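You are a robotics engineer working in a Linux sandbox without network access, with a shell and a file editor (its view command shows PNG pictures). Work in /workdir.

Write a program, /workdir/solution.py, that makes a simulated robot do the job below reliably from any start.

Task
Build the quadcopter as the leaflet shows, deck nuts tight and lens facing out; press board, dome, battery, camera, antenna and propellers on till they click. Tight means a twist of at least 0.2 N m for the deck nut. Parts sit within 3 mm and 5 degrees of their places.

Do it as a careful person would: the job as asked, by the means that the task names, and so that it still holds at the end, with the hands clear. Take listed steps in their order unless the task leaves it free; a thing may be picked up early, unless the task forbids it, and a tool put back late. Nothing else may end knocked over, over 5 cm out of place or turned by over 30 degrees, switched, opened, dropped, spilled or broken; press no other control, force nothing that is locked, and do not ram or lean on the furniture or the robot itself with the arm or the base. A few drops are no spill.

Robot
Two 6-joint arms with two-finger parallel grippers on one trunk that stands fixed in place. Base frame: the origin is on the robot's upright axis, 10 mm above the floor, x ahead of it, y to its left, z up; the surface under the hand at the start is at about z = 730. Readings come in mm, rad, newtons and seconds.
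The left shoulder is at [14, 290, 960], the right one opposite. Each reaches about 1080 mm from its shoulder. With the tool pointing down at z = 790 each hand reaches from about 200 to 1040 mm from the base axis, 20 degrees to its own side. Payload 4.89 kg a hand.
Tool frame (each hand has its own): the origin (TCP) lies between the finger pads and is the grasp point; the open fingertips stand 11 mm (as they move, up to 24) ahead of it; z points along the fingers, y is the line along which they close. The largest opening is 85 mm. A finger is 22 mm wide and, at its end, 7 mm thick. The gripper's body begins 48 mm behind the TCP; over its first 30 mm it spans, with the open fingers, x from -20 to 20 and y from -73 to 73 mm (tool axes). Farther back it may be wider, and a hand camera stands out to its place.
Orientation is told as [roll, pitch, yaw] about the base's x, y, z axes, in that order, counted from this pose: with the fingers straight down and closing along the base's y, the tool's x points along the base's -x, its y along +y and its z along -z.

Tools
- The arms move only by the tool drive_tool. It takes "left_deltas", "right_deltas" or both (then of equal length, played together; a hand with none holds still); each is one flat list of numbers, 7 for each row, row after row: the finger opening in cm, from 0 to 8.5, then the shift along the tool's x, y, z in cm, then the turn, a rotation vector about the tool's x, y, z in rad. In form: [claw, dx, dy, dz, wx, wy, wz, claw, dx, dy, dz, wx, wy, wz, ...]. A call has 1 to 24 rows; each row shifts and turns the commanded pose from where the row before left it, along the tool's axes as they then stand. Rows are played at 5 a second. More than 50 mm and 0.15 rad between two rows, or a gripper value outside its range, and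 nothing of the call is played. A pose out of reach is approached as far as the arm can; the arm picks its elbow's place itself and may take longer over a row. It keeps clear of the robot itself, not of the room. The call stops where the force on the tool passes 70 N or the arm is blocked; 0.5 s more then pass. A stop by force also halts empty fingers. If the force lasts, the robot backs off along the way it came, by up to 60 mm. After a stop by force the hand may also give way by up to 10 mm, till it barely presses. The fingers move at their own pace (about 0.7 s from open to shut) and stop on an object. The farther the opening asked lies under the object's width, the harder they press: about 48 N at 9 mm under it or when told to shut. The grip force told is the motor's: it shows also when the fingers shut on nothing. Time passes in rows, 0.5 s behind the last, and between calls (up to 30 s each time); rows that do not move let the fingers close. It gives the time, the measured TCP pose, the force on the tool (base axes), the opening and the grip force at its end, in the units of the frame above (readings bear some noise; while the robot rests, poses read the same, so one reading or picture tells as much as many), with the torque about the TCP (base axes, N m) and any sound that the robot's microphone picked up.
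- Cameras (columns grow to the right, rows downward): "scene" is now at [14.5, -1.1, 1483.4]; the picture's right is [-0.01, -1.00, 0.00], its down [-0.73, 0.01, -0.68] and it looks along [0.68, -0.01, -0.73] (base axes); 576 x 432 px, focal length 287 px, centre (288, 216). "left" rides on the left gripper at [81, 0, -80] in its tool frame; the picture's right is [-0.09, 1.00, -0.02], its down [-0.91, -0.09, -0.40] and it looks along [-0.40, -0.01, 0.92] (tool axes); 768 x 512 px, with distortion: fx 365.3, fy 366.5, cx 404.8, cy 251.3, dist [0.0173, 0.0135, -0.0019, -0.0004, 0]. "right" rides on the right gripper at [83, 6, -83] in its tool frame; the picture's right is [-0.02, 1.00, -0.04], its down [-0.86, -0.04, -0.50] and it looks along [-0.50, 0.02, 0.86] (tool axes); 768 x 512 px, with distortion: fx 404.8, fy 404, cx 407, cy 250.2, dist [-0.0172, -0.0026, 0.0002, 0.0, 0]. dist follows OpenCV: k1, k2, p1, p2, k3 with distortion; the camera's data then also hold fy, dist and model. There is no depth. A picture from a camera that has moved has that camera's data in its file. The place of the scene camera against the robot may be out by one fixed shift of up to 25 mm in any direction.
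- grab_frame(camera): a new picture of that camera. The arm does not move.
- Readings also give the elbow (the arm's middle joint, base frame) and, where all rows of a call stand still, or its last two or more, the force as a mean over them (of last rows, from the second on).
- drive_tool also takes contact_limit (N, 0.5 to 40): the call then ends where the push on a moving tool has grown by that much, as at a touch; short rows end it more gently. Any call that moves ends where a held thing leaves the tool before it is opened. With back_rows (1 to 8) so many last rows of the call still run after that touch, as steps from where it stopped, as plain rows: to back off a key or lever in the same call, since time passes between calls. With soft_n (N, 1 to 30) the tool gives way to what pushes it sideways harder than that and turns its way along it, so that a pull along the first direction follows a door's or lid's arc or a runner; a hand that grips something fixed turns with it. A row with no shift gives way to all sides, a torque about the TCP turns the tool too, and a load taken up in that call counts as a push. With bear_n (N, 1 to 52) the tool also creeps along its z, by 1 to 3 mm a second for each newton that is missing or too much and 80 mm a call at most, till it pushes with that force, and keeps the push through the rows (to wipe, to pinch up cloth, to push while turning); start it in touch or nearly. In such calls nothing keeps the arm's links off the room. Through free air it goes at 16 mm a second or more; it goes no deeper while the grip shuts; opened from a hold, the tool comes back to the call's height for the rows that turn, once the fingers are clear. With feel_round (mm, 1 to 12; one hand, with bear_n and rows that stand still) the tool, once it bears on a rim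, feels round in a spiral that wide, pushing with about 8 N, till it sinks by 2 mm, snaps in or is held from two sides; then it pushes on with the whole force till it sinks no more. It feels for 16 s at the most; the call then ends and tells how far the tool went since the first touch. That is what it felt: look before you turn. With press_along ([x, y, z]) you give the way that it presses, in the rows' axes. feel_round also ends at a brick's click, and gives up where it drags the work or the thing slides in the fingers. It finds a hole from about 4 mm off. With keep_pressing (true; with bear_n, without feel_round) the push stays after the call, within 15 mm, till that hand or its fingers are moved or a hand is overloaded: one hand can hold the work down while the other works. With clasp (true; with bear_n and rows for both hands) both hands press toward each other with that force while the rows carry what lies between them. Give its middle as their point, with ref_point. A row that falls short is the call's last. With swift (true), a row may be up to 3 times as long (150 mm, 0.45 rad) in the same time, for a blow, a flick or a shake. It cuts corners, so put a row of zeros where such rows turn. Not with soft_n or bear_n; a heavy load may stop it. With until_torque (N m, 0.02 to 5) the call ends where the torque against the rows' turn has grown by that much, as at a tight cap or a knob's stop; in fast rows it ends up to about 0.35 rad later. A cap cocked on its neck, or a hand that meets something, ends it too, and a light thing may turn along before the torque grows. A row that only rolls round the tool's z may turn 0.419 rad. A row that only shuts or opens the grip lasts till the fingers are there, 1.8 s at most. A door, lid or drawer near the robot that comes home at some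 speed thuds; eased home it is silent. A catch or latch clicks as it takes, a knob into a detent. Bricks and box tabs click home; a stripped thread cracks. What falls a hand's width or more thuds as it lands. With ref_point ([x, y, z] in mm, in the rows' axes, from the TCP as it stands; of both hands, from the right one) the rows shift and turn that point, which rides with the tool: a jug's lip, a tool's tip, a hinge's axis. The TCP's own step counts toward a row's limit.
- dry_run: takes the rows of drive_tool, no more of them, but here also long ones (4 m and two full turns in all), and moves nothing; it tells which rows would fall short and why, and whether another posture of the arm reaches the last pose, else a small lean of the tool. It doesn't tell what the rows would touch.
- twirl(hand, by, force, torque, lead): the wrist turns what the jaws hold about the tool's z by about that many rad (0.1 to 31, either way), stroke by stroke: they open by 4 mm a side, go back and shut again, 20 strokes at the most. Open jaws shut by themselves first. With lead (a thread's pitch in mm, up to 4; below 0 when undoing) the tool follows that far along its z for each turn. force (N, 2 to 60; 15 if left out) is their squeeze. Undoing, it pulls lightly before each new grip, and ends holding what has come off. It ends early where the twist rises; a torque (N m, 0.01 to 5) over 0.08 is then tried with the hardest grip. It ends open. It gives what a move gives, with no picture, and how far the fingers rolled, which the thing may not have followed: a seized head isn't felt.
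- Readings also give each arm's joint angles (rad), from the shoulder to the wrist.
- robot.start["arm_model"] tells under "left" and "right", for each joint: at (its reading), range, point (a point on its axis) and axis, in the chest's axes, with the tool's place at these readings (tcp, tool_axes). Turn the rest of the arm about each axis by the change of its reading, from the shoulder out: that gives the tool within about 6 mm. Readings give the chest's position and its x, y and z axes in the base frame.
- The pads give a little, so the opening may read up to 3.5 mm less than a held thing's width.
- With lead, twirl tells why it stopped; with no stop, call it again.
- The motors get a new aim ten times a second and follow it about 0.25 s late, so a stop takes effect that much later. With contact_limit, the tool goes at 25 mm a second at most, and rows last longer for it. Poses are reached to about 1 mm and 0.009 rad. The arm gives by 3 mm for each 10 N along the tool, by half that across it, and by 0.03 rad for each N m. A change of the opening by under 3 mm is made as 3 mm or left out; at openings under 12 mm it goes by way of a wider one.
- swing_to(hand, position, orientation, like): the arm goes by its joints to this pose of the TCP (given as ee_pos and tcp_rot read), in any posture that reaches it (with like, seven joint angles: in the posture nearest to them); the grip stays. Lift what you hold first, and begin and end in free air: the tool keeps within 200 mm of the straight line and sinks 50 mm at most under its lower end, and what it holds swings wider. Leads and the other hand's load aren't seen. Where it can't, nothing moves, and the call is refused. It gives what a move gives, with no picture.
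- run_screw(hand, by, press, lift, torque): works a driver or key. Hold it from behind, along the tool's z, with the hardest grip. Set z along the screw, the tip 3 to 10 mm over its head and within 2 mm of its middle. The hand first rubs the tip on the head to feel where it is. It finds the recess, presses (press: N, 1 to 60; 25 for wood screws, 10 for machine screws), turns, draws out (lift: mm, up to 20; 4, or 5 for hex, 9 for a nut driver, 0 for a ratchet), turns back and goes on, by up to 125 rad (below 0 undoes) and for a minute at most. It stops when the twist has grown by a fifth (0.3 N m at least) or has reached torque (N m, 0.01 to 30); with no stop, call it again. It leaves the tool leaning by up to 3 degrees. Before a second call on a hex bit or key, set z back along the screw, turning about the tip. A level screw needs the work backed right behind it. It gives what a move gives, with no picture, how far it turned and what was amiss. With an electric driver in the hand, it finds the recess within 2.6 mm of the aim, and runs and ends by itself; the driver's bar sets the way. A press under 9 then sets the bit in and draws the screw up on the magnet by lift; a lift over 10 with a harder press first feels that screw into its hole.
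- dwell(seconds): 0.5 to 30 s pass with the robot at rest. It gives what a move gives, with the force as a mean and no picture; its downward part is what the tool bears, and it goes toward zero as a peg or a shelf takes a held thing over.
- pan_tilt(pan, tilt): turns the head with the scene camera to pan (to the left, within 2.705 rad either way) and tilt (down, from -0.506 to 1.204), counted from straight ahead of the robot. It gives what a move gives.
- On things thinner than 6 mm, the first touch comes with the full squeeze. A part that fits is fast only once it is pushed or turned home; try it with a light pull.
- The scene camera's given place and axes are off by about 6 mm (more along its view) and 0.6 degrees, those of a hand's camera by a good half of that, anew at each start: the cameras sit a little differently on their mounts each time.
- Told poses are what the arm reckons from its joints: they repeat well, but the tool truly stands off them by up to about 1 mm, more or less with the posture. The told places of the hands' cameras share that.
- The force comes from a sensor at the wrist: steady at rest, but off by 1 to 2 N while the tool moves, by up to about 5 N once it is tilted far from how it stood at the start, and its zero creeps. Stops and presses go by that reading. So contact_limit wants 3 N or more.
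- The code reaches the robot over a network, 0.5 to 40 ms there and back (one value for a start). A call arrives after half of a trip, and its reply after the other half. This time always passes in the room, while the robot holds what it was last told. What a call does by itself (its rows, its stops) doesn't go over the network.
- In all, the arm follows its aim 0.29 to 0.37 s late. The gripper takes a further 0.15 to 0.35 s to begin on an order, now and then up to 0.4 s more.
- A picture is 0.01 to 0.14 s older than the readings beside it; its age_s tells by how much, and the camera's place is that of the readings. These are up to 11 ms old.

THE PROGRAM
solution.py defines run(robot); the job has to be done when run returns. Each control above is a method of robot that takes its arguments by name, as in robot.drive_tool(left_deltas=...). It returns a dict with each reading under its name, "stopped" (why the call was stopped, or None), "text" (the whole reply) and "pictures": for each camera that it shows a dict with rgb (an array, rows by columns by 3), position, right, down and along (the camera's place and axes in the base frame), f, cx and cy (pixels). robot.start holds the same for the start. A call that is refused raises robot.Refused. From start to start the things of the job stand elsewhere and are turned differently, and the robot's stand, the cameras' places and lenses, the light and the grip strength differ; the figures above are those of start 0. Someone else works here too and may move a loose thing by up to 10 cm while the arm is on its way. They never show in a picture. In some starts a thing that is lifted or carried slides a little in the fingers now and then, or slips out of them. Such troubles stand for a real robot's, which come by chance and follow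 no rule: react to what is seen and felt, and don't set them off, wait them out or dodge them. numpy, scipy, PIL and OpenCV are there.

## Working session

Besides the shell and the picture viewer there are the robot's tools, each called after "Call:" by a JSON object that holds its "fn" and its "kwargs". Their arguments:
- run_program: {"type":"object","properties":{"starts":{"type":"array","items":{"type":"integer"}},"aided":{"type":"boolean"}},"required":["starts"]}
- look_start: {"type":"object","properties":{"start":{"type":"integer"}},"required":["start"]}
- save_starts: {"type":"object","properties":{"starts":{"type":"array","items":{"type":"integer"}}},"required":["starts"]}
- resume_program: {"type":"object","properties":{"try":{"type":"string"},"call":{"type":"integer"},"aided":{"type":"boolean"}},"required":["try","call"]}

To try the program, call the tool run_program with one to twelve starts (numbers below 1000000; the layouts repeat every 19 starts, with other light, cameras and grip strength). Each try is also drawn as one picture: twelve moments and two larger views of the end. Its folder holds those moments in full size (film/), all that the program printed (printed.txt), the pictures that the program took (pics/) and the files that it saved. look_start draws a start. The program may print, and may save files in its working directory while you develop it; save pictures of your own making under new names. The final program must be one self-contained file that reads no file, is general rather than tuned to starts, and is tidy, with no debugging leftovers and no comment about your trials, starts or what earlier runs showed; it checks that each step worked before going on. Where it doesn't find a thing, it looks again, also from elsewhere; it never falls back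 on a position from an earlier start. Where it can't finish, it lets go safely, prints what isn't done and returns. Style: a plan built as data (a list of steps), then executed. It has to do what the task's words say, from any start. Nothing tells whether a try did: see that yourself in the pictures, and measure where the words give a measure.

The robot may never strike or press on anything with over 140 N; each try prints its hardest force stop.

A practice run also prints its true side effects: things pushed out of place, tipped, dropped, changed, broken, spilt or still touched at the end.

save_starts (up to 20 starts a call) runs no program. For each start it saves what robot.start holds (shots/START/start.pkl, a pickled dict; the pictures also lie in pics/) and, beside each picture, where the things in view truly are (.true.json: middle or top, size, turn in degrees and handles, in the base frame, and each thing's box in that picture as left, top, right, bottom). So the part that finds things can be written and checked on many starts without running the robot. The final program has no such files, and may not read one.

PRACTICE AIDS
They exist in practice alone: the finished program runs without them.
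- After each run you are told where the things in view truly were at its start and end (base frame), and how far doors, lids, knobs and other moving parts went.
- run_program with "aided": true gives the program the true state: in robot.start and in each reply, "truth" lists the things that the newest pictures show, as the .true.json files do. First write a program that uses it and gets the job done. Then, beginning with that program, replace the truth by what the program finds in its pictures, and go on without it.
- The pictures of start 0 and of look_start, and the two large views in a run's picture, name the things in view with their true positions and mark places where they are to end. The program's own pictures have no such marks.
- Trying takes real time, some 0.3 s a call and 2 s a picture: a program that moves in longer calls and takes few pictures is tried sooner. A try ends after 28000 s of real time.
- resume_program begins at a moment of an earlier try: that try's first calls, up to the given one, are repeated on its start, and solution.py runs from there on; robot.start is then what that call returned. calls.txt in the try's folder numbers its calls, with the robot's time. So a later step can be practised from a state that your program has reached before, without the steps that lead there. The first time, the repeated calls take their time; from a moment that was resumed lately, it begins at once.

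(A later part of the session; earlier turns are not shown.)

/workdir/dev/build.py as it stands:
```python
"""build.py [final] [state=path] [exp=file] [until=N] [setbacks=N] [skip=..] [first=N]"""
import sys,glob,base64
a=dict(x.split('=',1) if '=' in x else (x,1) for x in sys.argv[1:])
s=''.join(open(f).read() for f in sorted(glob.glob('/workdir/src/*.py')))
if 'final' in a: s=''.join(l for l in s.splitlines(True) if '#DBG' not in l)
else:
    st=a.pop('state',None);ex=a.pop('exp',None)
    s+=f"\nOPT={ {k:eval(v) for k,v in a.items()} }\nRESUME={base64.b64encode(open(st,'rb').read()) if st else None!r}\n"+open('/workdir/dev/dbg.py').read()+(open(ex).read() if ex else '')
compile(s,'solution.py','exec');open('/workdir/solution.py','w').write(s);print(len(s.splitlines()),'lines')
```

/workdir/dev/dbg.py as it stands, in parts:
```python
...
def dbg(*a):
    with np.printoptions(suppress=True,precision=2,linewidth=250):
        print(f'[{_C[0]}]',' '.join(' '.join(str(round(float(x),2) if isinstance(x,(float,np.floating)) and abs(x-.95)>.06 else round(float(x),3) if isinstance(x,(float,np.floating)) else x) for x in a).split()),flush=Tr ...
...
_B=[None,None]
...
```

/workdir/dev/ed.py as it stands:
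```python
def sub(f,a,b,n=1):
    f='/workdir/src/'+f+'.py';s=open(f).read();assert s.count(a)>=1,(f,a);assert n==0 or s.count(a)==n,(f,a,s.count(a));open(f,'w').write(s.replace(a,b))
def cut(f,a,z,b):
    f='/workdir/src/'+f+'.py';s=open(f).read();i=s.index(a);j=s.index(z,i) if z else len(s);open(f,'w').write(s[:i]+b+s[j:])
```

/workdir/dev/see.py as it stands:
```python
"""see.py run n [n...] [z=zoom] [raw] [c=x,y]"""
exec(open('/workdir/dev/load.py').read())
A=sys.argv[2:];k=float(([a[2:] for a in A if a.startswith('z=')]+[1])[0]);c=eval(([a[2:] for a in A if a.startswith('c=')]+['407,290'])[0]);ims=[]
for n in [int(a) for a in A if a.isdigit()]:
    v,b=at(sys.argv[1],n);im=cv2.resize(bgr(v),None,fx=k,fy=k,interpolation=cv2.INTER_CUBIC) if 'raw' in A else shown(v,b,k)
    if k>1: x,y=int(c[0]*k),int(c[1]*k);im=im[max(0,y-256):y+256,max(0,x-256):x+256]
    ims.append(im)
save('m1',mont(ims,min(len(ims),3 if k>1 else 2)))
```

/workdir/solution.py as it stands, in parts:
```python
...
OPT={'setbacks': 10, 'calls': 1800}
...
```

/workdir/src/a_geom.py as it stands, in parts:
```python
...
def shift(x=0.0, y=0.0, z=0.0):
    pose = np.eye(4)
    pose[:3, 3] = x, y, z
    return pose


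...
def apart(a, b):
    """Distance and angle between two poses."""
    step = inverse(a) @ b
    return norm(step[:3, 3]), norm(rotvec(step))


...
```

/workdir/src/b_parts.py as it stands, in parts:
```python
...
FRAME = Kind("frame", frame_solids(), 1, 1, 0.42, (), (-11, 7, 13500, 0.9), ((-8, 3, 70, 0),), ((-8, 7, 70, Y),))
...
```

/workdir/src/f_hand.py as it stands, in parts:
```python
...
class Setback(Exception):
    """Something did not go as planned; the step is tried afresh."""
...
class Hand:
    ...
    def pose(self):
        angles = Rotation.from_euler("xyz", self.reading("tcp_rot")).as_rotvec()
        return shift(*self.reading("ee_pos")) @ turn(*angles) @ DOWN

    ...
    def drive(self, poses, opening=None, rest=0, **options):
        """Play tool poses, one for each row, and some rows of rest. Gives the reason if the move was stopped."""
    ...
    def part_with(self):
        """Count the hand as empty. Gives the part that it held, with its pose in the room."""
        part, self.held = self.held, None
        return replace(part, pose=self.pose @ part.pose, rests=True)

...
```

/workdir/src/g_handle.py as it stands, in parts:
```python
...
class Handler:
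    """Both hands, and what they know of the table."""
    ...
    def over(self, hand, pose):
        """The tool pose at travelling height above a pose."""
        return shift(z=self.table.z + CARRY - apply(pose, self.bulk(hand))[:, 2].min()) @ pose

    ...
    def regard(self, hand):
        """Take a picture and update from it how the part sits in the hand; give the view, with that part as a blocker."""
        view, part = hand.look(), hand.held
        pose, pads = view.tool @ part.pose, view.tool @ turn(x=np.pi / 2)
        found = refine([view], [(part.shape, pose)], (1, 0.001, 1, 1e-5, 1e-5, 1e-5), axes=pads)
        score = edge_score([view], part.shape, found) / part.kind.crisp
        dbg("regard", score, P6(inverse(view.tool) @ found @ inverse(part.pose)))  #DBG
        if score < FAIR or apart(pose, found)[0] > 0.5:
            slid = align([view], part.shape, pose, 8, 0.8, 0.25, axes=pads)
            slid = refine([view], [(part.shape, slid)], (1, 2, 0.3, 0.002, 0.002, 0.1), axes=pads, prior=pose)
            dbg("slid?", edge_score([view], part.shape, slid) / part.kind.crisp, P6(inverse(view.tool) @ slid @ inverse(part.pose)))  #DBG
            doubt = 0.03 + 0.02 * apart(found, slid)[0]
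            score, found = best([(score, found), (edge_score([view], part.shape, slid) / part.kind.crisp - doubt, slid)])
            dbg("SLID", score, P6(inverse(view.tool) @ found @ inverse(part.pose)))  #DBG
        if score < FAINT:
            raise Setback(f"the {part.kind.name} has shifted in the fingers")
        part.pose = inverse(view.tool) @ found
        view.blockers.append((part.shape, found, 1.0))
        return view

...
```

```bash
cd /workdir && python dev/see.py 029_start52 835 838 z=2 c=407,330; cat > dev/exp6.py <<'EOF'
_travel=Handler.travel;_dropped=set();_rng=[None];_step=[0]
_dbg_step=dbg_step
def dbg_step(b,step,ok): _step[0]=_B[1].index(step);_dbg_step(b,step,ok)
def _travel2(self,hand,pose,opening=None):
    if _rng[0] is None: _rng[0]=np.random.default_rng(int(abs(hand.robot.start['pictures']['left']['cx'])*1000)+OPT.get('seed',0))
    rng=_rng[0]
    if hand.held and _step[0] not in _dropped and hand.held.kind is not FRAME:
        _dropped.add(_step[0])
        if rng.random()<OPT.get('p',1):
            for other in self.hands:
                if other is not hand and apart(other.pose, other.parking)[0] > 20: _travel(self,other,other.parking)
            self.active=hand
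            height = max(self.over(hand, tool)[2, 3] for tool in [hand.aim, *hand.route(pose, 0, 0)])
            route=hand.route(pose,height,0);k=int(rng.integers(0,max(1,len(route)-1)))
            if k: hand.drive(route[:k])
            part=hand.part_with();dbg('DROP',part.kind.name,k,len(route))
            hand.drive(route[k:k+5],hand.held_width+10)
            hand.lost=replace(part,pose=shift(*(hand.pose[:3,3]-part.middle))@part.pose);_SB[0]-=1
            raise Setback('test drop')
    return _travel(self,hand,pose,opening)
Handler.travel=_travel2
EOF
python dev/build.py exp=dev/exp6.py setbacks=25 calls=2600
```

```text
2322 lines
```

View /workdir/v/m1.png

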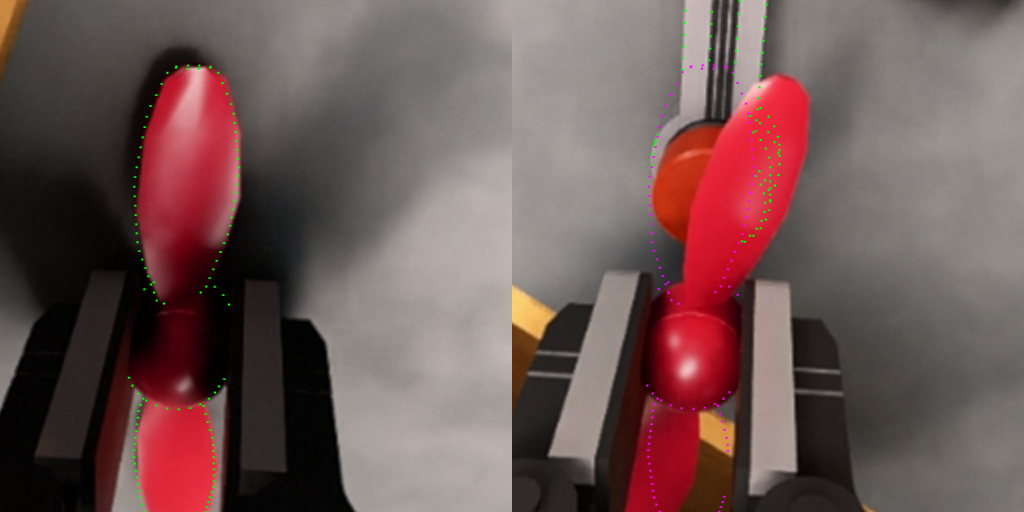

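```bash
cd /workdir && python - <<'EOF'
exec(open('/workdir/dev/ed.py').read())
sub('g_handle','(1, 2, 0.3, 0.002, 0.002, 0.1)','(1, 2, 0.3, 0.002, 0.01, 0.1)')
EOF
python dev/build.py exp=dev/exp6.py setbacks=16 calls=2400
```

```text
2322 lines
```

Call:
{"fn": "run_program", "kwargs": {"starts": [42,46]}}

```text
start 42: the program ran to its end; ended at 3138 s after 1484 calls; force stops 0; side effects: qc dome does not stay where it was left; picture: runs/030_start42/film.png
truly, at the start (base frame, mm): quadcopter frame middle [668.0, 18.0, 754.0], turned -103.0 degrees; red motor arm middle [653.0, 406.0, 755.0], turned -38.0 degrees; yellow motor arm middle [641.0, 264.0, 761.0], turned -5.0 degrees; red motor arm middle [632.0, 205.0, 761.0], turned -9.0 degrees; yellow motor arm middle [554.0, 266.0, 755.0], turned 90.0 degrees; deck plate middle [824.0, 315.0, 746.0], turned -67.0 degrees; deck nut middle [722.0, 128.0, 745.0], turned 170.0 degrees; deck nut middle [858.0, 76.0, 745.0], turned -161.0 degrees; flight board middle [757.0, 100.0, 744.0], turned 92.0 degrees; clear dome middle [879.0, -63.0, 755.0], turned -167.0 degrees; flight battery middle [807.0, -388.0, 749.0], turned -98.0 degrees; flight camera middle [748.0, -140.0, 749.0], turned 147.0 degrees; stub antenna middle [560.0, 152.0, 745.0], turned 118.0 degrees; red propeller middle [796.0, -152.0, 747.0], turned 115.0 degrees; yellow propeller middle [580.0, -381.0, 747.0], turned 3.0 degrees; red propeller middle [743.0, -186.0, 747.0], turned -36.0 degrees
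truly, at the end (base frame, mm): quadcopter frame middle [623.0, -137.0, 754.0], turned 169.0 degrees; red motor arm middle [569.0, -162.0, 761.0], turned -148.0 degrees; red motor arm middle [679.0, -91.0, 760.0], turned 34.0 degrees; yellow motor arm middle [589.0, -72.0, 760.0], turned 122.0 degrees; deck plate middle [624.0, -127.0, 766.0], turned -12.0 degrees; flight board middle [624.0, -127.0, 773.0], turned 169.0 degrees; flight camera middle [748.0, -140.0, 749.0], turned 147.0 degrees; stub antenna middle [560.0, 152.0, 745.0], turned 118.0 degrees; leaflet middle [1068.0, -262.0, 862.0], turned -84.0 degrees; leaflet middle [1069.0, 181.0, 862.0], turned 88.0 degrees; deck trestle middle [772.0, 191.0, 745.0], turned -61.0 degrees; payload bay middle [1274.0, 4.0, 768.0], turned 141.0 degrees
Setback: test drop
Setback: test drop
Setback: the yellow arm is not where it was
Setback: test drop
Setback: test drop
Setback: test drop
Setback: the deck plate is not well between the fingers
Setback: test drop
Setback: test drop
Setback: the deck nut does not seem to sit on its seat
Setback: test drop
Setback: the fingers met something on their way to the board
Setback: the fingers met something on their way to the board
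Setback: the fingers met something on their way to the board
Setback: the fingers met something on their way to the board
Setback: test drop
Setback: the fingers met something on their way to the dome
Setback: the dome is not where it was
Setback: the dome is not well between the fingers
Setback: the dome is not well between the fingers
Setback: the dome is not where it was
Setback: the dome is not where it was
Setback: the dome is not where it was
Setback: the dome is not where it was
Setback: the dome is not where it was

start 46: the program ran to its end; ended at 3655 s after 2334 calls; force stops 0; side effects: none; picture: runs/030_start46/film.png
truly, at the start (base frame, mm): quadcopter frame middle [577.0, 31.0, 758.0], turned -91.0 degrees; red motor arm middle [665.0, 242.0, 759.0], turned -79.0 degrees; yellow motor arm middle [619.0, 457.0, 759.0], turned 20.0 degrees; red motor arm middle [502.0, 161.0, 759.0], turned -168.0 degrees; yellow motor arm middle [521.0, -54.0, 759.0], turned 4.0 degrees; deck plate middle [549.0, 321.0, 750.0], turned -43.0 degrees; deck nut middle [687.0, -62.0, 749.0], turned 31.0 degrees; deck nut middle [424.0, 283.0, 749.0], turned -72.0 degrees; flight board middle [583.0, 164.0, 748.0], turned 34.0 degrees; clear dome middle [762.0, -245.0, 759.0], turned -4.0 degrees; flight battery middle [522.0, -330.0, 752.0], turned -61.0 degrees; flight camera middle [545.0, -105.0, 753.0], turned 153.0 degrees; stub antenna middle [461.0, -249.0, 749.0], turned 176.0 degrees; red propeller middle [544.0, -173.0, 750.0], turned 26.0 degrees; yellow propeller middle [764.0, -58.0, 750.0], turned 103.0 degrees; red propeller middle [664.0, -296.0, 750.0], turned -158.0 degrees
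truly, at the end (base frame, mm): quadcopter frame middle [491.0, 119.0, 758.0], turned 19.0 degrees; red motor arm middle [466.0, 49.0, 764.0], turned -115.0 degrees; yellow motor arm middle [434.0, 138.0, 765.0], turned 157.0 degrees; red motor arm middle [524.0, 170.0, 765.0], turned 65.0 degrees; yellow motor arm middle [554.0, 79.0, 764.0], turned -27.0 degrees; deck plate middle [495.0, 110.0, 770.0], turned -161.0 degrees; deck nut middle [483.0, 145.0, 775.0], turned -74.0 degrees; deck nut middle [507.0, 74.0, 775.0], turned -100.0 degrees; clear dome middle [495.0, 109.0, 784.0], turned 29.0 degrees; flight battery middle [473.0, 172.0, 766.0], turned 19.0 degrees; flight camera middle [517.0, 44.0, 766.0], turned 18.0 degrees; stub antenna middle [465.0, 196.0, 772.0], turned -163.0 degrees; red propeller middle [540.0, 205.0, 787.0], turned 65.0 degrees; yellow propeller middle [588.0, 62.0, 787.0], turned 153.0 degrees; red propeller middle [450.0, 14.0, 787.0], turned 65.0 degrees; yellow propeller middle [399.0, 153.0, 787.0], turned 156.0 degrees
Setback: test drop
Setback: test drop
Setback: test drop
Setback: the red arm has shifted in the fingers
Setback: test drop
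Setback: there is no way to bring the yellow arm to its seat
Setback: the yellow arm has slipped out of the fingers
Setback: the yellow arm has shifted in the fingers
Setback: the left hand did not get where it was sent (it fell short)
Setback: test drop
Setback: something is in the way of the red arm
Setback: test drop
Setback: test drop
Setback: test drop
Setback: test drop
Setback: test drop
Setback: the dome does not go on to its seat
Setback: test drop
Setback: test drop
Setback: test drop
Setback: test drop
Setback: test drop
Setback: test drop
Setback: test drop
```

```bash
cd /workdir; grep -E "pick|put|SETBACK|HUNT|DROP|site" runs/030_start42/log.txt | sed -E 's/\), \(.*//' | cut -c1-135 | grep -v "test drop" | awk -F'[][]' '$2>=780'
```

```text
[793] pick deck nut left 0.2 [551.41 95.83 738.08 -0. -0. 3.13] grip [ 0. 0. 27.34 0. 0. -30. ]
[802] DROP deck nut 0 7
[817] HUNT deck nut [553.2 94.68 744.76] [(5.17, 1.21, 2
[817] pick deck nut left 0.2 [553.31 94.62 738.08 0. 0. 40.23] grip [ 0. 0. 27.34 0. 0. -60. ]
[930] SETBACK the deck nut does not seem to sit on its seat
[981] pick board left 1.8 [756.45 99.93 738.08 -0. 0. 2.07] grip [ 0. 0. 24.69 0. 0. 0. ]
[990] DROP board 11 18
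[1006] HUNT board [690.36 29.26 743.21] [(5.72, 1.28, 0
[1006] site 13.72 100.56 [ 630. -110. 738.08 0. 0. 78.63] frame [651.35 -13.79 738.08 -0. -0. 123.63]
[1006] pick red propeller right 0.36 [ 742.67 -186.77 738.08 0. -0. 144.32] grip [ 0. 0. 24.54 0. 0. 180. ]
[1018] put [ 660. -316. 738.08 0. 0. 90. ] 0.0 0.15
[1023] pick board right 111.0 [690.37 29.31 738.08 -0. -0. 76.32] grip [ 0. 0. 24.69 -0. -0. -90. ]
[1028] SETBACK the fingers met something on their way to the board
[1042] HUNT board [690.64 29.41 744.14] [(5.07, 1.11, 4
[1042] site 12.74 100.55 [ 630. -110. 738.08 0. 0. 78.58] frame [651.63 -13.87 738.08 -0. -0. 123.58]
[1042] pick board right 111.13 [690.62 29.38 738.08 0. -0. 75.86] grip [ 0. 0. 24.69 0. 0. 90. ]
[1047] SETBACK the fingers met something on their way to the board
[1062] HUNT board [690.63 29.42 744.26] [(4.89, 1.07, 4
[1062] site 12.8 100.55 [ 630. -110. 738.08 0. 0. 78.57] frame [651.54 -13.86 738.08 -0. -0. 123.57]
[1062] pick board right 111.34 [690.68 29.43 738.08 0. -0. 75.88] grip [ 0. 0. 24.69 0. 0. 0. ]
[1065] SETBACK the fingers met something on their way to the board
[1079] HUNT board [690.83 29.43 743.78] [(5.18, 1.13, 4
[1079] site 12.8 100.55 [ 630. -110. 738.08 0. 0. 78.57] frame [651.67 -13.9 738.08 -0. -0. 123.57]
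[1079] pick board right 111.44 [690.82 29.36 738.08 0. -0. 75.61] grip [ 0. 0. 24.69 0. 0. 180. ]
[1083] SETBACK the fingers met something on their way to the board
[1097] HUNT board [690.62 29.39 744.13] [(5.1, 1.12, 5
[1097] site 12.8 100.55 [ 630. -110. 738.08 0. 0. 78.57] frame [651.57 -13.85 738.08 -0. -0. 123.57]
[1097] pick board right 111.89 [691.02 29.74 738.93 0.18 -5.61 76.01] grip [ 0.39 5.06 27. -27.35 -27.35 -86.95]
[1108] put [558. 86. 738.08 0. 0. 90. ] 0.0 34.91
[1113] pick frame right 0.09 [651.57 -13.85 738.08 -0. -0. 123.57] grip [-7.49 0. 20.07 0. 0. 0. ]
[1123] put [ 630. -110. 738.08 0. 0. 78.57] 0.0 0.26
[1128] pick board right 0.36 [555.9 86.01 738.08 0. 0. 90.39] grip [ 0. 0. 24.69 0. 0. 0. ]
[1154] pick dome right 0.33 [879.19 -63.71 738.08 0. 0. 30.65] grip [ 0. 0. 24.89 0. 0. -30. ]
[1165] DROP dome 1 8
[1180] HUNT dome [792.69 -23.49 754.5 ] [(7.05, 1.24, 168
[1180] pick dome left 7.3 [ 791.64 -26.73 770.04 -108.25 130.22 9.73] grip [ -16.69 -2.19 0.32 6.9 -105.54 5.23]
[1193] put [683.4 46.08 759.64 -8.81 67.14 0. ] 67.71 38.75
[1207] HUNT dome [735.6 49.2 753.62] [(7.99, 1.37, 167
[1207] pick dome left 7.25 [ 739.06 48.56 769.12 -139.57 -97.71 13.36] grip [ -1.3 -7.78 -3.35 106.07 89.83 -50.33]
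[1218] put [681.59 95.53 759.57 -66.31 11.06 0. ] 67.23 67.21
[1232] HUNT dome [690.87 154.99 753.88] [(7.87, 1.36, 167
[1232] pick dome left 6.92 [ 694.51 155.23 769.4 126.29 -113.94 -13.81] grip [ -0.37 7.97 -3.29 -99.3 94.82 47.54]
[1243] put [648.68 71.39 759.48 -4.58 99.02 150.25] 66.83 68.12
[1258] HUNT dome [656.48 140.68 753.77] [(8.57, 1.48, 167
[1258] pick dome right 6.72 [655.87 144.14 769.29 107.29 131.73 -12.39] grip [-12.2 6.6 5.51 -23.5 -92.76 -21.56]
[1265] SETBACK the fingers met something on their way to the dome
[1280] HUNT dome [656.49 140.84 753.76] [(8.93, 1.57, 168
[1280] pick dome left 7.29 [ 655.9 144.2 769.29 91.7 -148.36 17.6 ] grip [ 4.4 -9.91 -6.57 73.79 113.5 -33.49]
[1291] put [623.59 80.03 759.83 -27.3 -70.89 77.89] 69.18 64.95
[1306] HUNT dome [572.46 56.03 753.92] [(8.88, 1.54, 167
[1306] pick dome right 6.61 [569.4 57.71 769.44 171.99 12.07 16.07] grip [ 11.19 8.36 5.89 -109.59 -36.44 -103.36]
[1318] put [637.04 43.87 757.25 67.16 17.1 122.08] 55.35 38.8
[1333] HUNT dome [682.45 -84.41 766.21] [(1.3, 0.24, 60
[1367] HUNT dome [982.31 35.47 764.61] [(4.71, 0.86, 70
[1367] pick dome right 9.87 [967.87 35.87 757.88 66.97 44.26 93.24] grip [ 6.87 17.96 8.22 -63.97 92.98 46.49]
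[1373] SETBACK the dome is not where it was
[1386] HUNT dome [981.84 31.01 765.32] [(5.07, 0.93, 70
[1386] pick dome right 7.3 [967.23 31.25 759.32 -61.44 50.52 -90.51] grip [ 4.42 -18.72 8.23 93.45 -73.94 67.97]
[1393] SETBACK the dome is not well between the fingers
[1405] HUNT dome [981.9 16.84 765.73] [(5.61, 1.01, 71
[1405] pick dome right 7.23 [967.14 16.77 759.73 71.79 41.56 98.39] grip [ 8.96 16.99 7.86 -106.07 -63.98 -75.59]
[1412] SETBACK the dome is not well between the fingers
[1424] HUNT dome [ 967.95 -109.82 764.58] [(4.88, 0.89, 72
[1424] pick dome right 8.79 [ 953.28 -111.25 758.96 -88.5 20.76 -118.45] grip [ 8.95 -17.04 8.44 104.53 -63.15 76.89]
[1426] SETBACK the dome is not where it was
[1438] HUNT dome [ 976.6 -167.05 765.12] [(5.6, 1.02, 72
[1438] pick dome right 9.44 [ 961.58 -168.68 760.12 71.51 47.71 105.32] grip [ 16.45 10. 8.49 -126.85 -35.52 -93.56]
[1442] SETBACK the dome is not where it was
[1454] HUNT dome [ 975.68 -181.16 765.25] [(4.65, 0.84, 72
[1454] pick dome right 9.91 [ 960.81 -183.53 760.07 -77.48 34.98 -100.45] grip [ 1.28 -14.07 12.66 72.84 -66.5 73.27]
[1456] SETBACK the dome is not where it was
[1468] HUNT dome [ 969.08 -121.3 765.51] [(4.54, 0.83, 72
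[1468] pick dome right 8.86 [ 954.09 -122.85 760.43 105.11 11.8 144.88] grip [ 13.74 -5.89 9.67 132.55 -27.22 96.79]
[1470] SETBACK the dome is not where it was
[1482] HUNT dome [ 971.03 -133.49 764.19] [(4.63, 0.84, 72
[1482] pick dome right 9.22 [ 955.99 -135.26 759.29 59.35 56.77 89.2 ] grip [ 12.07 14.98 8.27 -113.47 -54.3 -82.7 ]
[1484] SETBACK the dome is not where it was
```

```bash
cd /workdir && cat > dev/ev <<'EOF'
#!/bin/bash
# ev run from to
grep -E "pick|put|SETBACK|HUNT|DROP|site|REFIND|SLID|CRASH${4:+|$4}" /workdir/runs/$1*/log.txt | sed -E 's/\), \(.*//; s/([0-9]{2,})\.[0-9]*/\1/g; s/-?0\. /0 /g' | cut -c1-125 | grep -v "test drop" | awk -F'[][]' -v a=$2 -v b=$3 '$2>=a && $2<=b'
EOF
chmod +x dev/ev; dev/ev 030_start42 100 790 | grep -B3 -A3 SETBACK; dev/lg 030_start42 929 930; echo; dev/ev 030_start46 100 1150
```

```text
[243] put [ 608 -258 740 10 -4.34 134] 8.9 14
[248] pick red arm right 0.92 [ 608 -258 740 10 -4.37 134 ] grip [11 0 24 0 0 0 ]
[269] pick yellow arm left 0.32 [603 267 752 1.08 0.77 -5.47] grip [44 0 24 0 -0.82 0 ]
[272] SETBACK the yellow arm is not where it was
[286] HUNT yellow arm [691 257 754] [(7.6, 1.11, 9
[286] pick yellow arm left 0.43 [655 259 740 -0.26 -8.9 -3.29] grip [11 0 24 0 0 0 ]
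[295] DROP yellow arm 3 9
--
[515] DROP deck plate 9 13
[530] HUNT deck plate [694 52 767 ] [(7.88, 1.06, 29
[530] pick deck plate left 0.08 [692 55 761 12 26 -49] grip [ 1.93 -0.01 27 -0.01 -8.88 -0.16]
[536] SETBACK the deck plate is not well between the fingers
[552] HUNT deck plate [689 60 758 ] [(9.53, 1.54, 152
[552] HUNT red arm [660 48 759] [(2.24, 0.39, 9
[552] pick deck plate right 5.5 [ 691 57 764 -144 74 36 ] grip [-41 0 -1.71 0 -89 0 ]
[929] . l 1758.7 [673.8 97.2 836.4] F [ 1.6 -0.7 0.9] Tz -0.11 w 29.6 0.0
[930] follow frame 1.03 [ 0.42 0.55 -0. 0. 0. -1.11] True
[930] host None [-0.29 0.2 0. -0. -0. 0.41] 0.45
[930] INSPECT deck nut 0.54 [-0. -0.07 0.35 0.01 -0.01 -0.06]
[930] SETBACK the deck nut does not seem to sit on its seat
[930] ===== 8 recover cpu 416.67

[127] pick yellow arm left 0.33 [584 444 744 1.53 -8.81 19] grip [11 0 24 0 0 0 ]
[136] DROP yellow arm 4 14
[151] HUNT yellow arm [614 307 752] [(3.97, 0.65, 99
[187] HUNT yellow arm [614 306 753] [(6.37, 0.96, 98
[187] pick yellow arm left 0.34 [ 427 -134 744 -0.01 -8.9 -0.09] grip [11 0 24 0 0 0 ]
[207] pick red arm left 0.49 [660 269 744 -6.17 -7.42 -79] grip [11 0 24 0 0 0 ]
[216] DROP red arm 10 14
[231] HUNT red arm [675 11 762 ] [(6.8, 1.03, 94
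[231] pick red arm left 2.95 [646 36 769 -82 49 -32] grip [ 72 -20 21 64 -76 60]
[241] put [ 738 193 769 -28 -125 119] 94 0.34
[255] HUNT red arm [703 197 753] [(6.53, 0.97, 91
[255] pick red arm left 0.909 [ 537 168 744 -13 -1.39 -167] grip [11 0 24 0 0 0 ]
[267] SLID 0.02 [-0.38 -0.1 0 0 0 0 ]
[267] SETBACK the red arm has shifted in the fingers
[286] REFIND 0.17 [-173 83 0 0 0 157]
[286] HUNT frame [531 78 764] [(6.72, 1.02, 0
[286] HUNT red arm [459 50 761] [(6.08, 0.91, 90
[324] pick board left 0.01 [582 163 742 0 0 -56] grip [ 0 0 24 0 0 0 ]
[335] put [626 140 742 0 0 0 ] 0.0 0.25
[340] pick red arm left 0.79 [421 52 753 90 -1.44 18] grip [ 79 16 31 -35 -28 -97]
[350] put [686 70 744 3.49 -8.44 44] 8.9 38
[355] pick red arm left 0.52 [687 69 744 3.52 -8.43 45] grip [11 0 24 0 0 0 ]
[375] pick yellow arm left 0.912 [576 295 752 98 21 23] grip [ 77 15 35 -40 -37 -87 ]
[383] DROP yellow arm 0 17
[398] HUNT yellow arm [600 350 753] [(5.99, 0.92, 99
[398] pick yellow arm left 0.904 [594 312 752 -84 -59 46 ] grip [ 77 -16 29 45 48 -77]
[409] put [655 308 744 0 -8.9 0 ] 8.9 61
[414] pick yellow arm left 0.02 [655 307 744 -0.03 -8.9 -0.35] grip [11 0 24 0 0 0 ]
[424] put [655 308 744 0 -8.9 0 ] 8.9 8.85
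[429] pick yellow arm left 0.02 [656 306 744 0.02 -8.9 0.23] grip [11 0 24 0 0 0 ]
[439] put [655 308 744 0 -8.9 0 ] 8.9 8.85
[444] pick yellow arm left 0.02 [655 308 744 0.02 -8.9 0.27] grip [11 0 24 0 0 0 ]
[454] put [653 308 744 0 -8.9 0 ] 8.9 8.87
[459] pick yellow arm left 0.02 [654 308 744 -0.02 -8.9 -0.27] grip [11 0 24 0 0 0 ]
[469] put [653 308 744 0 -8.9 0 ] 8.9 9.07
[474] pick yellow arm left 0.02 [655 308 744 0.02 -8.9 0.24] grip [11 0 24 0 0 0 ]
[484] put [653 308 744 0 -8.9 0 ] 8.9 9.15
[489] pick yellow arm left 0.02 [653 308 744 0.02 -8.9 0.24] grip [11 0 24 0 0 0 ]
[499] put [651 310 744 0 -8.9 0 ] 8.9 9.18
[504] pick yellow arm left 0.02 [652 310 744 -0.01 -8.9 -0.06] grip [11 0 24 0 0 0 ]
[514] put [651 310 744 0 -8.9 0 ] 8.9 9.18
[520] pick yellow arm left 0.02 [652 310 744 -0.01 -8.9 -0.16] grip [11 0 24 0 0 0 ]
[530] put [651 310 744 0 -8.9 0 ] 8.9 9.19
[535] pick yellow arm left 0.02 [652 310 744 0.02 -8.9 0.24] grip [11 0 24 0 0 0 ]
[545] put [651 310 744 0 -8.9 0 ] 8.9 8.94
[550] pick yellow arm left 0.02 [652 310 744 0.02 -8.9 0.31] grip [11 0 24 0 0 0 ]
[560] put [651 310 744 0 -8.9 0 ] 8.9 8.94
[565] pick yellow arm left 0.02 [652 310 744 -0.01 -8.9 -0.15] grip [11 0 24 0 0 0 ]
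[575] put [651 310 744 0 -8.9 0 ] 8.9 8.93
[580] SETBACK there is no way to bring the yellow arm to its seat
[620] pick yellow arm left 0.02 [652 309 744 0.02 -8.9 0.27] grip [11 0 24 0 0 0 ]
[630] put [651 310 744 0 -8.9 0 ] 8.9 8.61
[635] pick yellow arm left 0.02 [652 309 744 -0.01 -8.9 -0.15] grip [11 0 24 0 0 0 ]
[645] put [651 310 744 0 -8.9 0 ] 8.9 8.67
[650] pick yellow arm left 0.02 [653 310 744 0.01 -8.9 0.11] grip [11 0 24 0 0 0 ]
[660] put [651 310 744 0 -8.9 0 ] 8.9 8.5
[665] pick yellow arm left 0.02 [652 310 744 -0.02 -8.9 -0.29] grip [11 0 24 0 0 0 ]
[675] put [651 310 744 0 -8.9 0 ] 8.9 8.93
[681] pick yellow arm left 0.02 [652 309 744 -0.02 -8.9 -0.3 ] grip [11 0 24 0 0 0 ]
[691] put [651 310 744 0 -8.9 0 ] 8.9 8.93
[696] pick yellow arm left 0.02 [652 310 744 0.01 -8.9 0.17] grip [11 0 24 0 0 0 ]
[706] put [651 310 744 0 -8.9 0 ] 8.9 8.94
[711] pick yellow arm left 0.02 [652 310 744 0.01 -8.9 0.13] grip [11 0 24 0 0 0 ]
[721] put [651 310 744 0 -8.9 0 ] 8.9 8.97
[726] pick yellow arm left 0.02 [652 310 744 0.01 -8.9 0.11] grip [11 0 24 0 0 0 ]
[736] put [651 310 744 0 -8.9 0 ] 8.9 8.99
[741] pick yellow arm left 0.02 [652 309 744 0.01 -8.9 0.14] grip [11 0 24 0 0 0 ]
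[749] SETBACK the yellow arm has slipped out of the fingers
[763] HUNT yellow arm [678 304 759 ] [(8.25, 1.2, 9
[763] pick yellow arm left 0.02 [642 306 744 -0.35 -8.9 -4.46] grip [11 0 24 0 0 0 ]
[773] put [637 312 744 0 -8.9 0 ] 8.9 8.84
[778] pick yellow arm left 0.02 [638 312 744 0.02 -8.9 0.21] grip [11 0 24 0 0 0 ]
[788] put [637 312 744 0 -8.9 0 ] 8.9 9.04
[793] pick yellow arm left 0.02 [637 312 744 0.02 -8.9 0.19] grip [11 0 24 0 0 0 ]
[803] put [637 312 744 0 -8.9 0 ] 8.9 9.01
[808] pick yellow arm left 0.02 [637 312 744 0.02 -8.9 0.21] grip [11 0 24 0 0 0 ]
[818] put [637 312 744 0 -8.9 0 ] 8.9 9.01
[823] pick yellow arm left 0.02 [637 312 744 0.02 -8.9 0.22] grip [11 0 24 0 0 0 ]
[833] put [637 312 744 0 -8.9 0 ] 8.9 9.03
[838] pick yellow arm left 0.02 [637 311 744 -0.01 -8.9 -0.16] grip [11 0 24 0 0 0 ]
[849] put [637 312 744 0 -8.9 0 ] 8.9 9.0
[854] pick yellow arm left 0.02 [638 311 744 0.01 -8.9 0.19] grip [11 0 24 0 0 0 ]
[864] put [637 312 744 0 -8.9 0 ] 8.9 9.05
[869] pick yellow arm left 0.02 [637 311 744 -0.01 -8.9 -0.18] grip [11 0 24 0 0 0 ]
[879] put [637 312 744 0 -8.9 0 ] 8.9 9.06
[884] pick yellow arm left 0.02 [637 311 744 0.02 -8.9 0.28] grip [11 0 24 0 0 0 ]
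[895] put [637 312 744 0 -8.9 0 ] 8.9 9.12
[901] pick yellow arm left 0.02 [638 312 744 -0.01 -8.9 -0.14] grip [11 0 24 0 0 0 ]
[911] put [637 312 744 0 -8.9 0 ] 8.9 9.13
[916] pick yellow arm left 0.02 [637 311 744 -0.02 -8.9 -0.2 ] grip [11 0 24 0 0 0 ]
[926] put [637 312 744 0 -8.9 0 ] 8.9 9.13
[931] pick yellow arm left 0.02 [638 312 744 -0.02 -8.9 -0.24] grip [11 0 24 0 0 0 ]
[941] SLID -0.05 [-0.23 -0.1 0 0 0 0 ]
[941] SETBACK the yellow arm has shifted in the fingers
[960] HUNT yellow arm [659 314 759] [(8.16, 1.18, 9
[998] pick yellow arm right 0.84 [622 313 744 0.17 -8.9 2.19] grip [11 0 24 0 0 0 ]
[1019] pick red arm left 1.12 [ 742 195 751 -12 -120 114] grip [ 76 -11 33 34 -32 88]
[1022] SETBACK the left hand did not get where it was sent (it fell short)
[1036] HUNT red arm [703 196 753] [(6.63, 0.98, 91
[1036] pick red arm left 0.938 [ 742 195 751 -12 -118 116] grip [ 77 -13 28 52 56 -74]
[1046] DROP red arm 9 27
[1061] HUNT red arm [598 229 753 ] [(5.64, 0.88, 90
[1061] pick red arm left 3.25 [592 190 751 -76 -55 50] grip [ 44 -21 3.83 89 2.78 2.78]
[1071] put [661 197 751 -90 0.19 -5.73] 90 1.98
[1073] SETBACK something is in the way of the red arm
[1092] HUNT red arm [698 205 753] [(6.51, 0.98, 90
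[1128] pick red arm left 0.82 [660 199 751 -89 0.41 -5.49] grip [ 77 -17 31 31 -30 89]
[1138] put [648 321 744 -3.49 -8.44 -44] 8.9 40
[1143] pick red arm left 0.37 [648 320 744 -3.47 -8.44 -44] grip [11 0 24 0 0 0 ]
```

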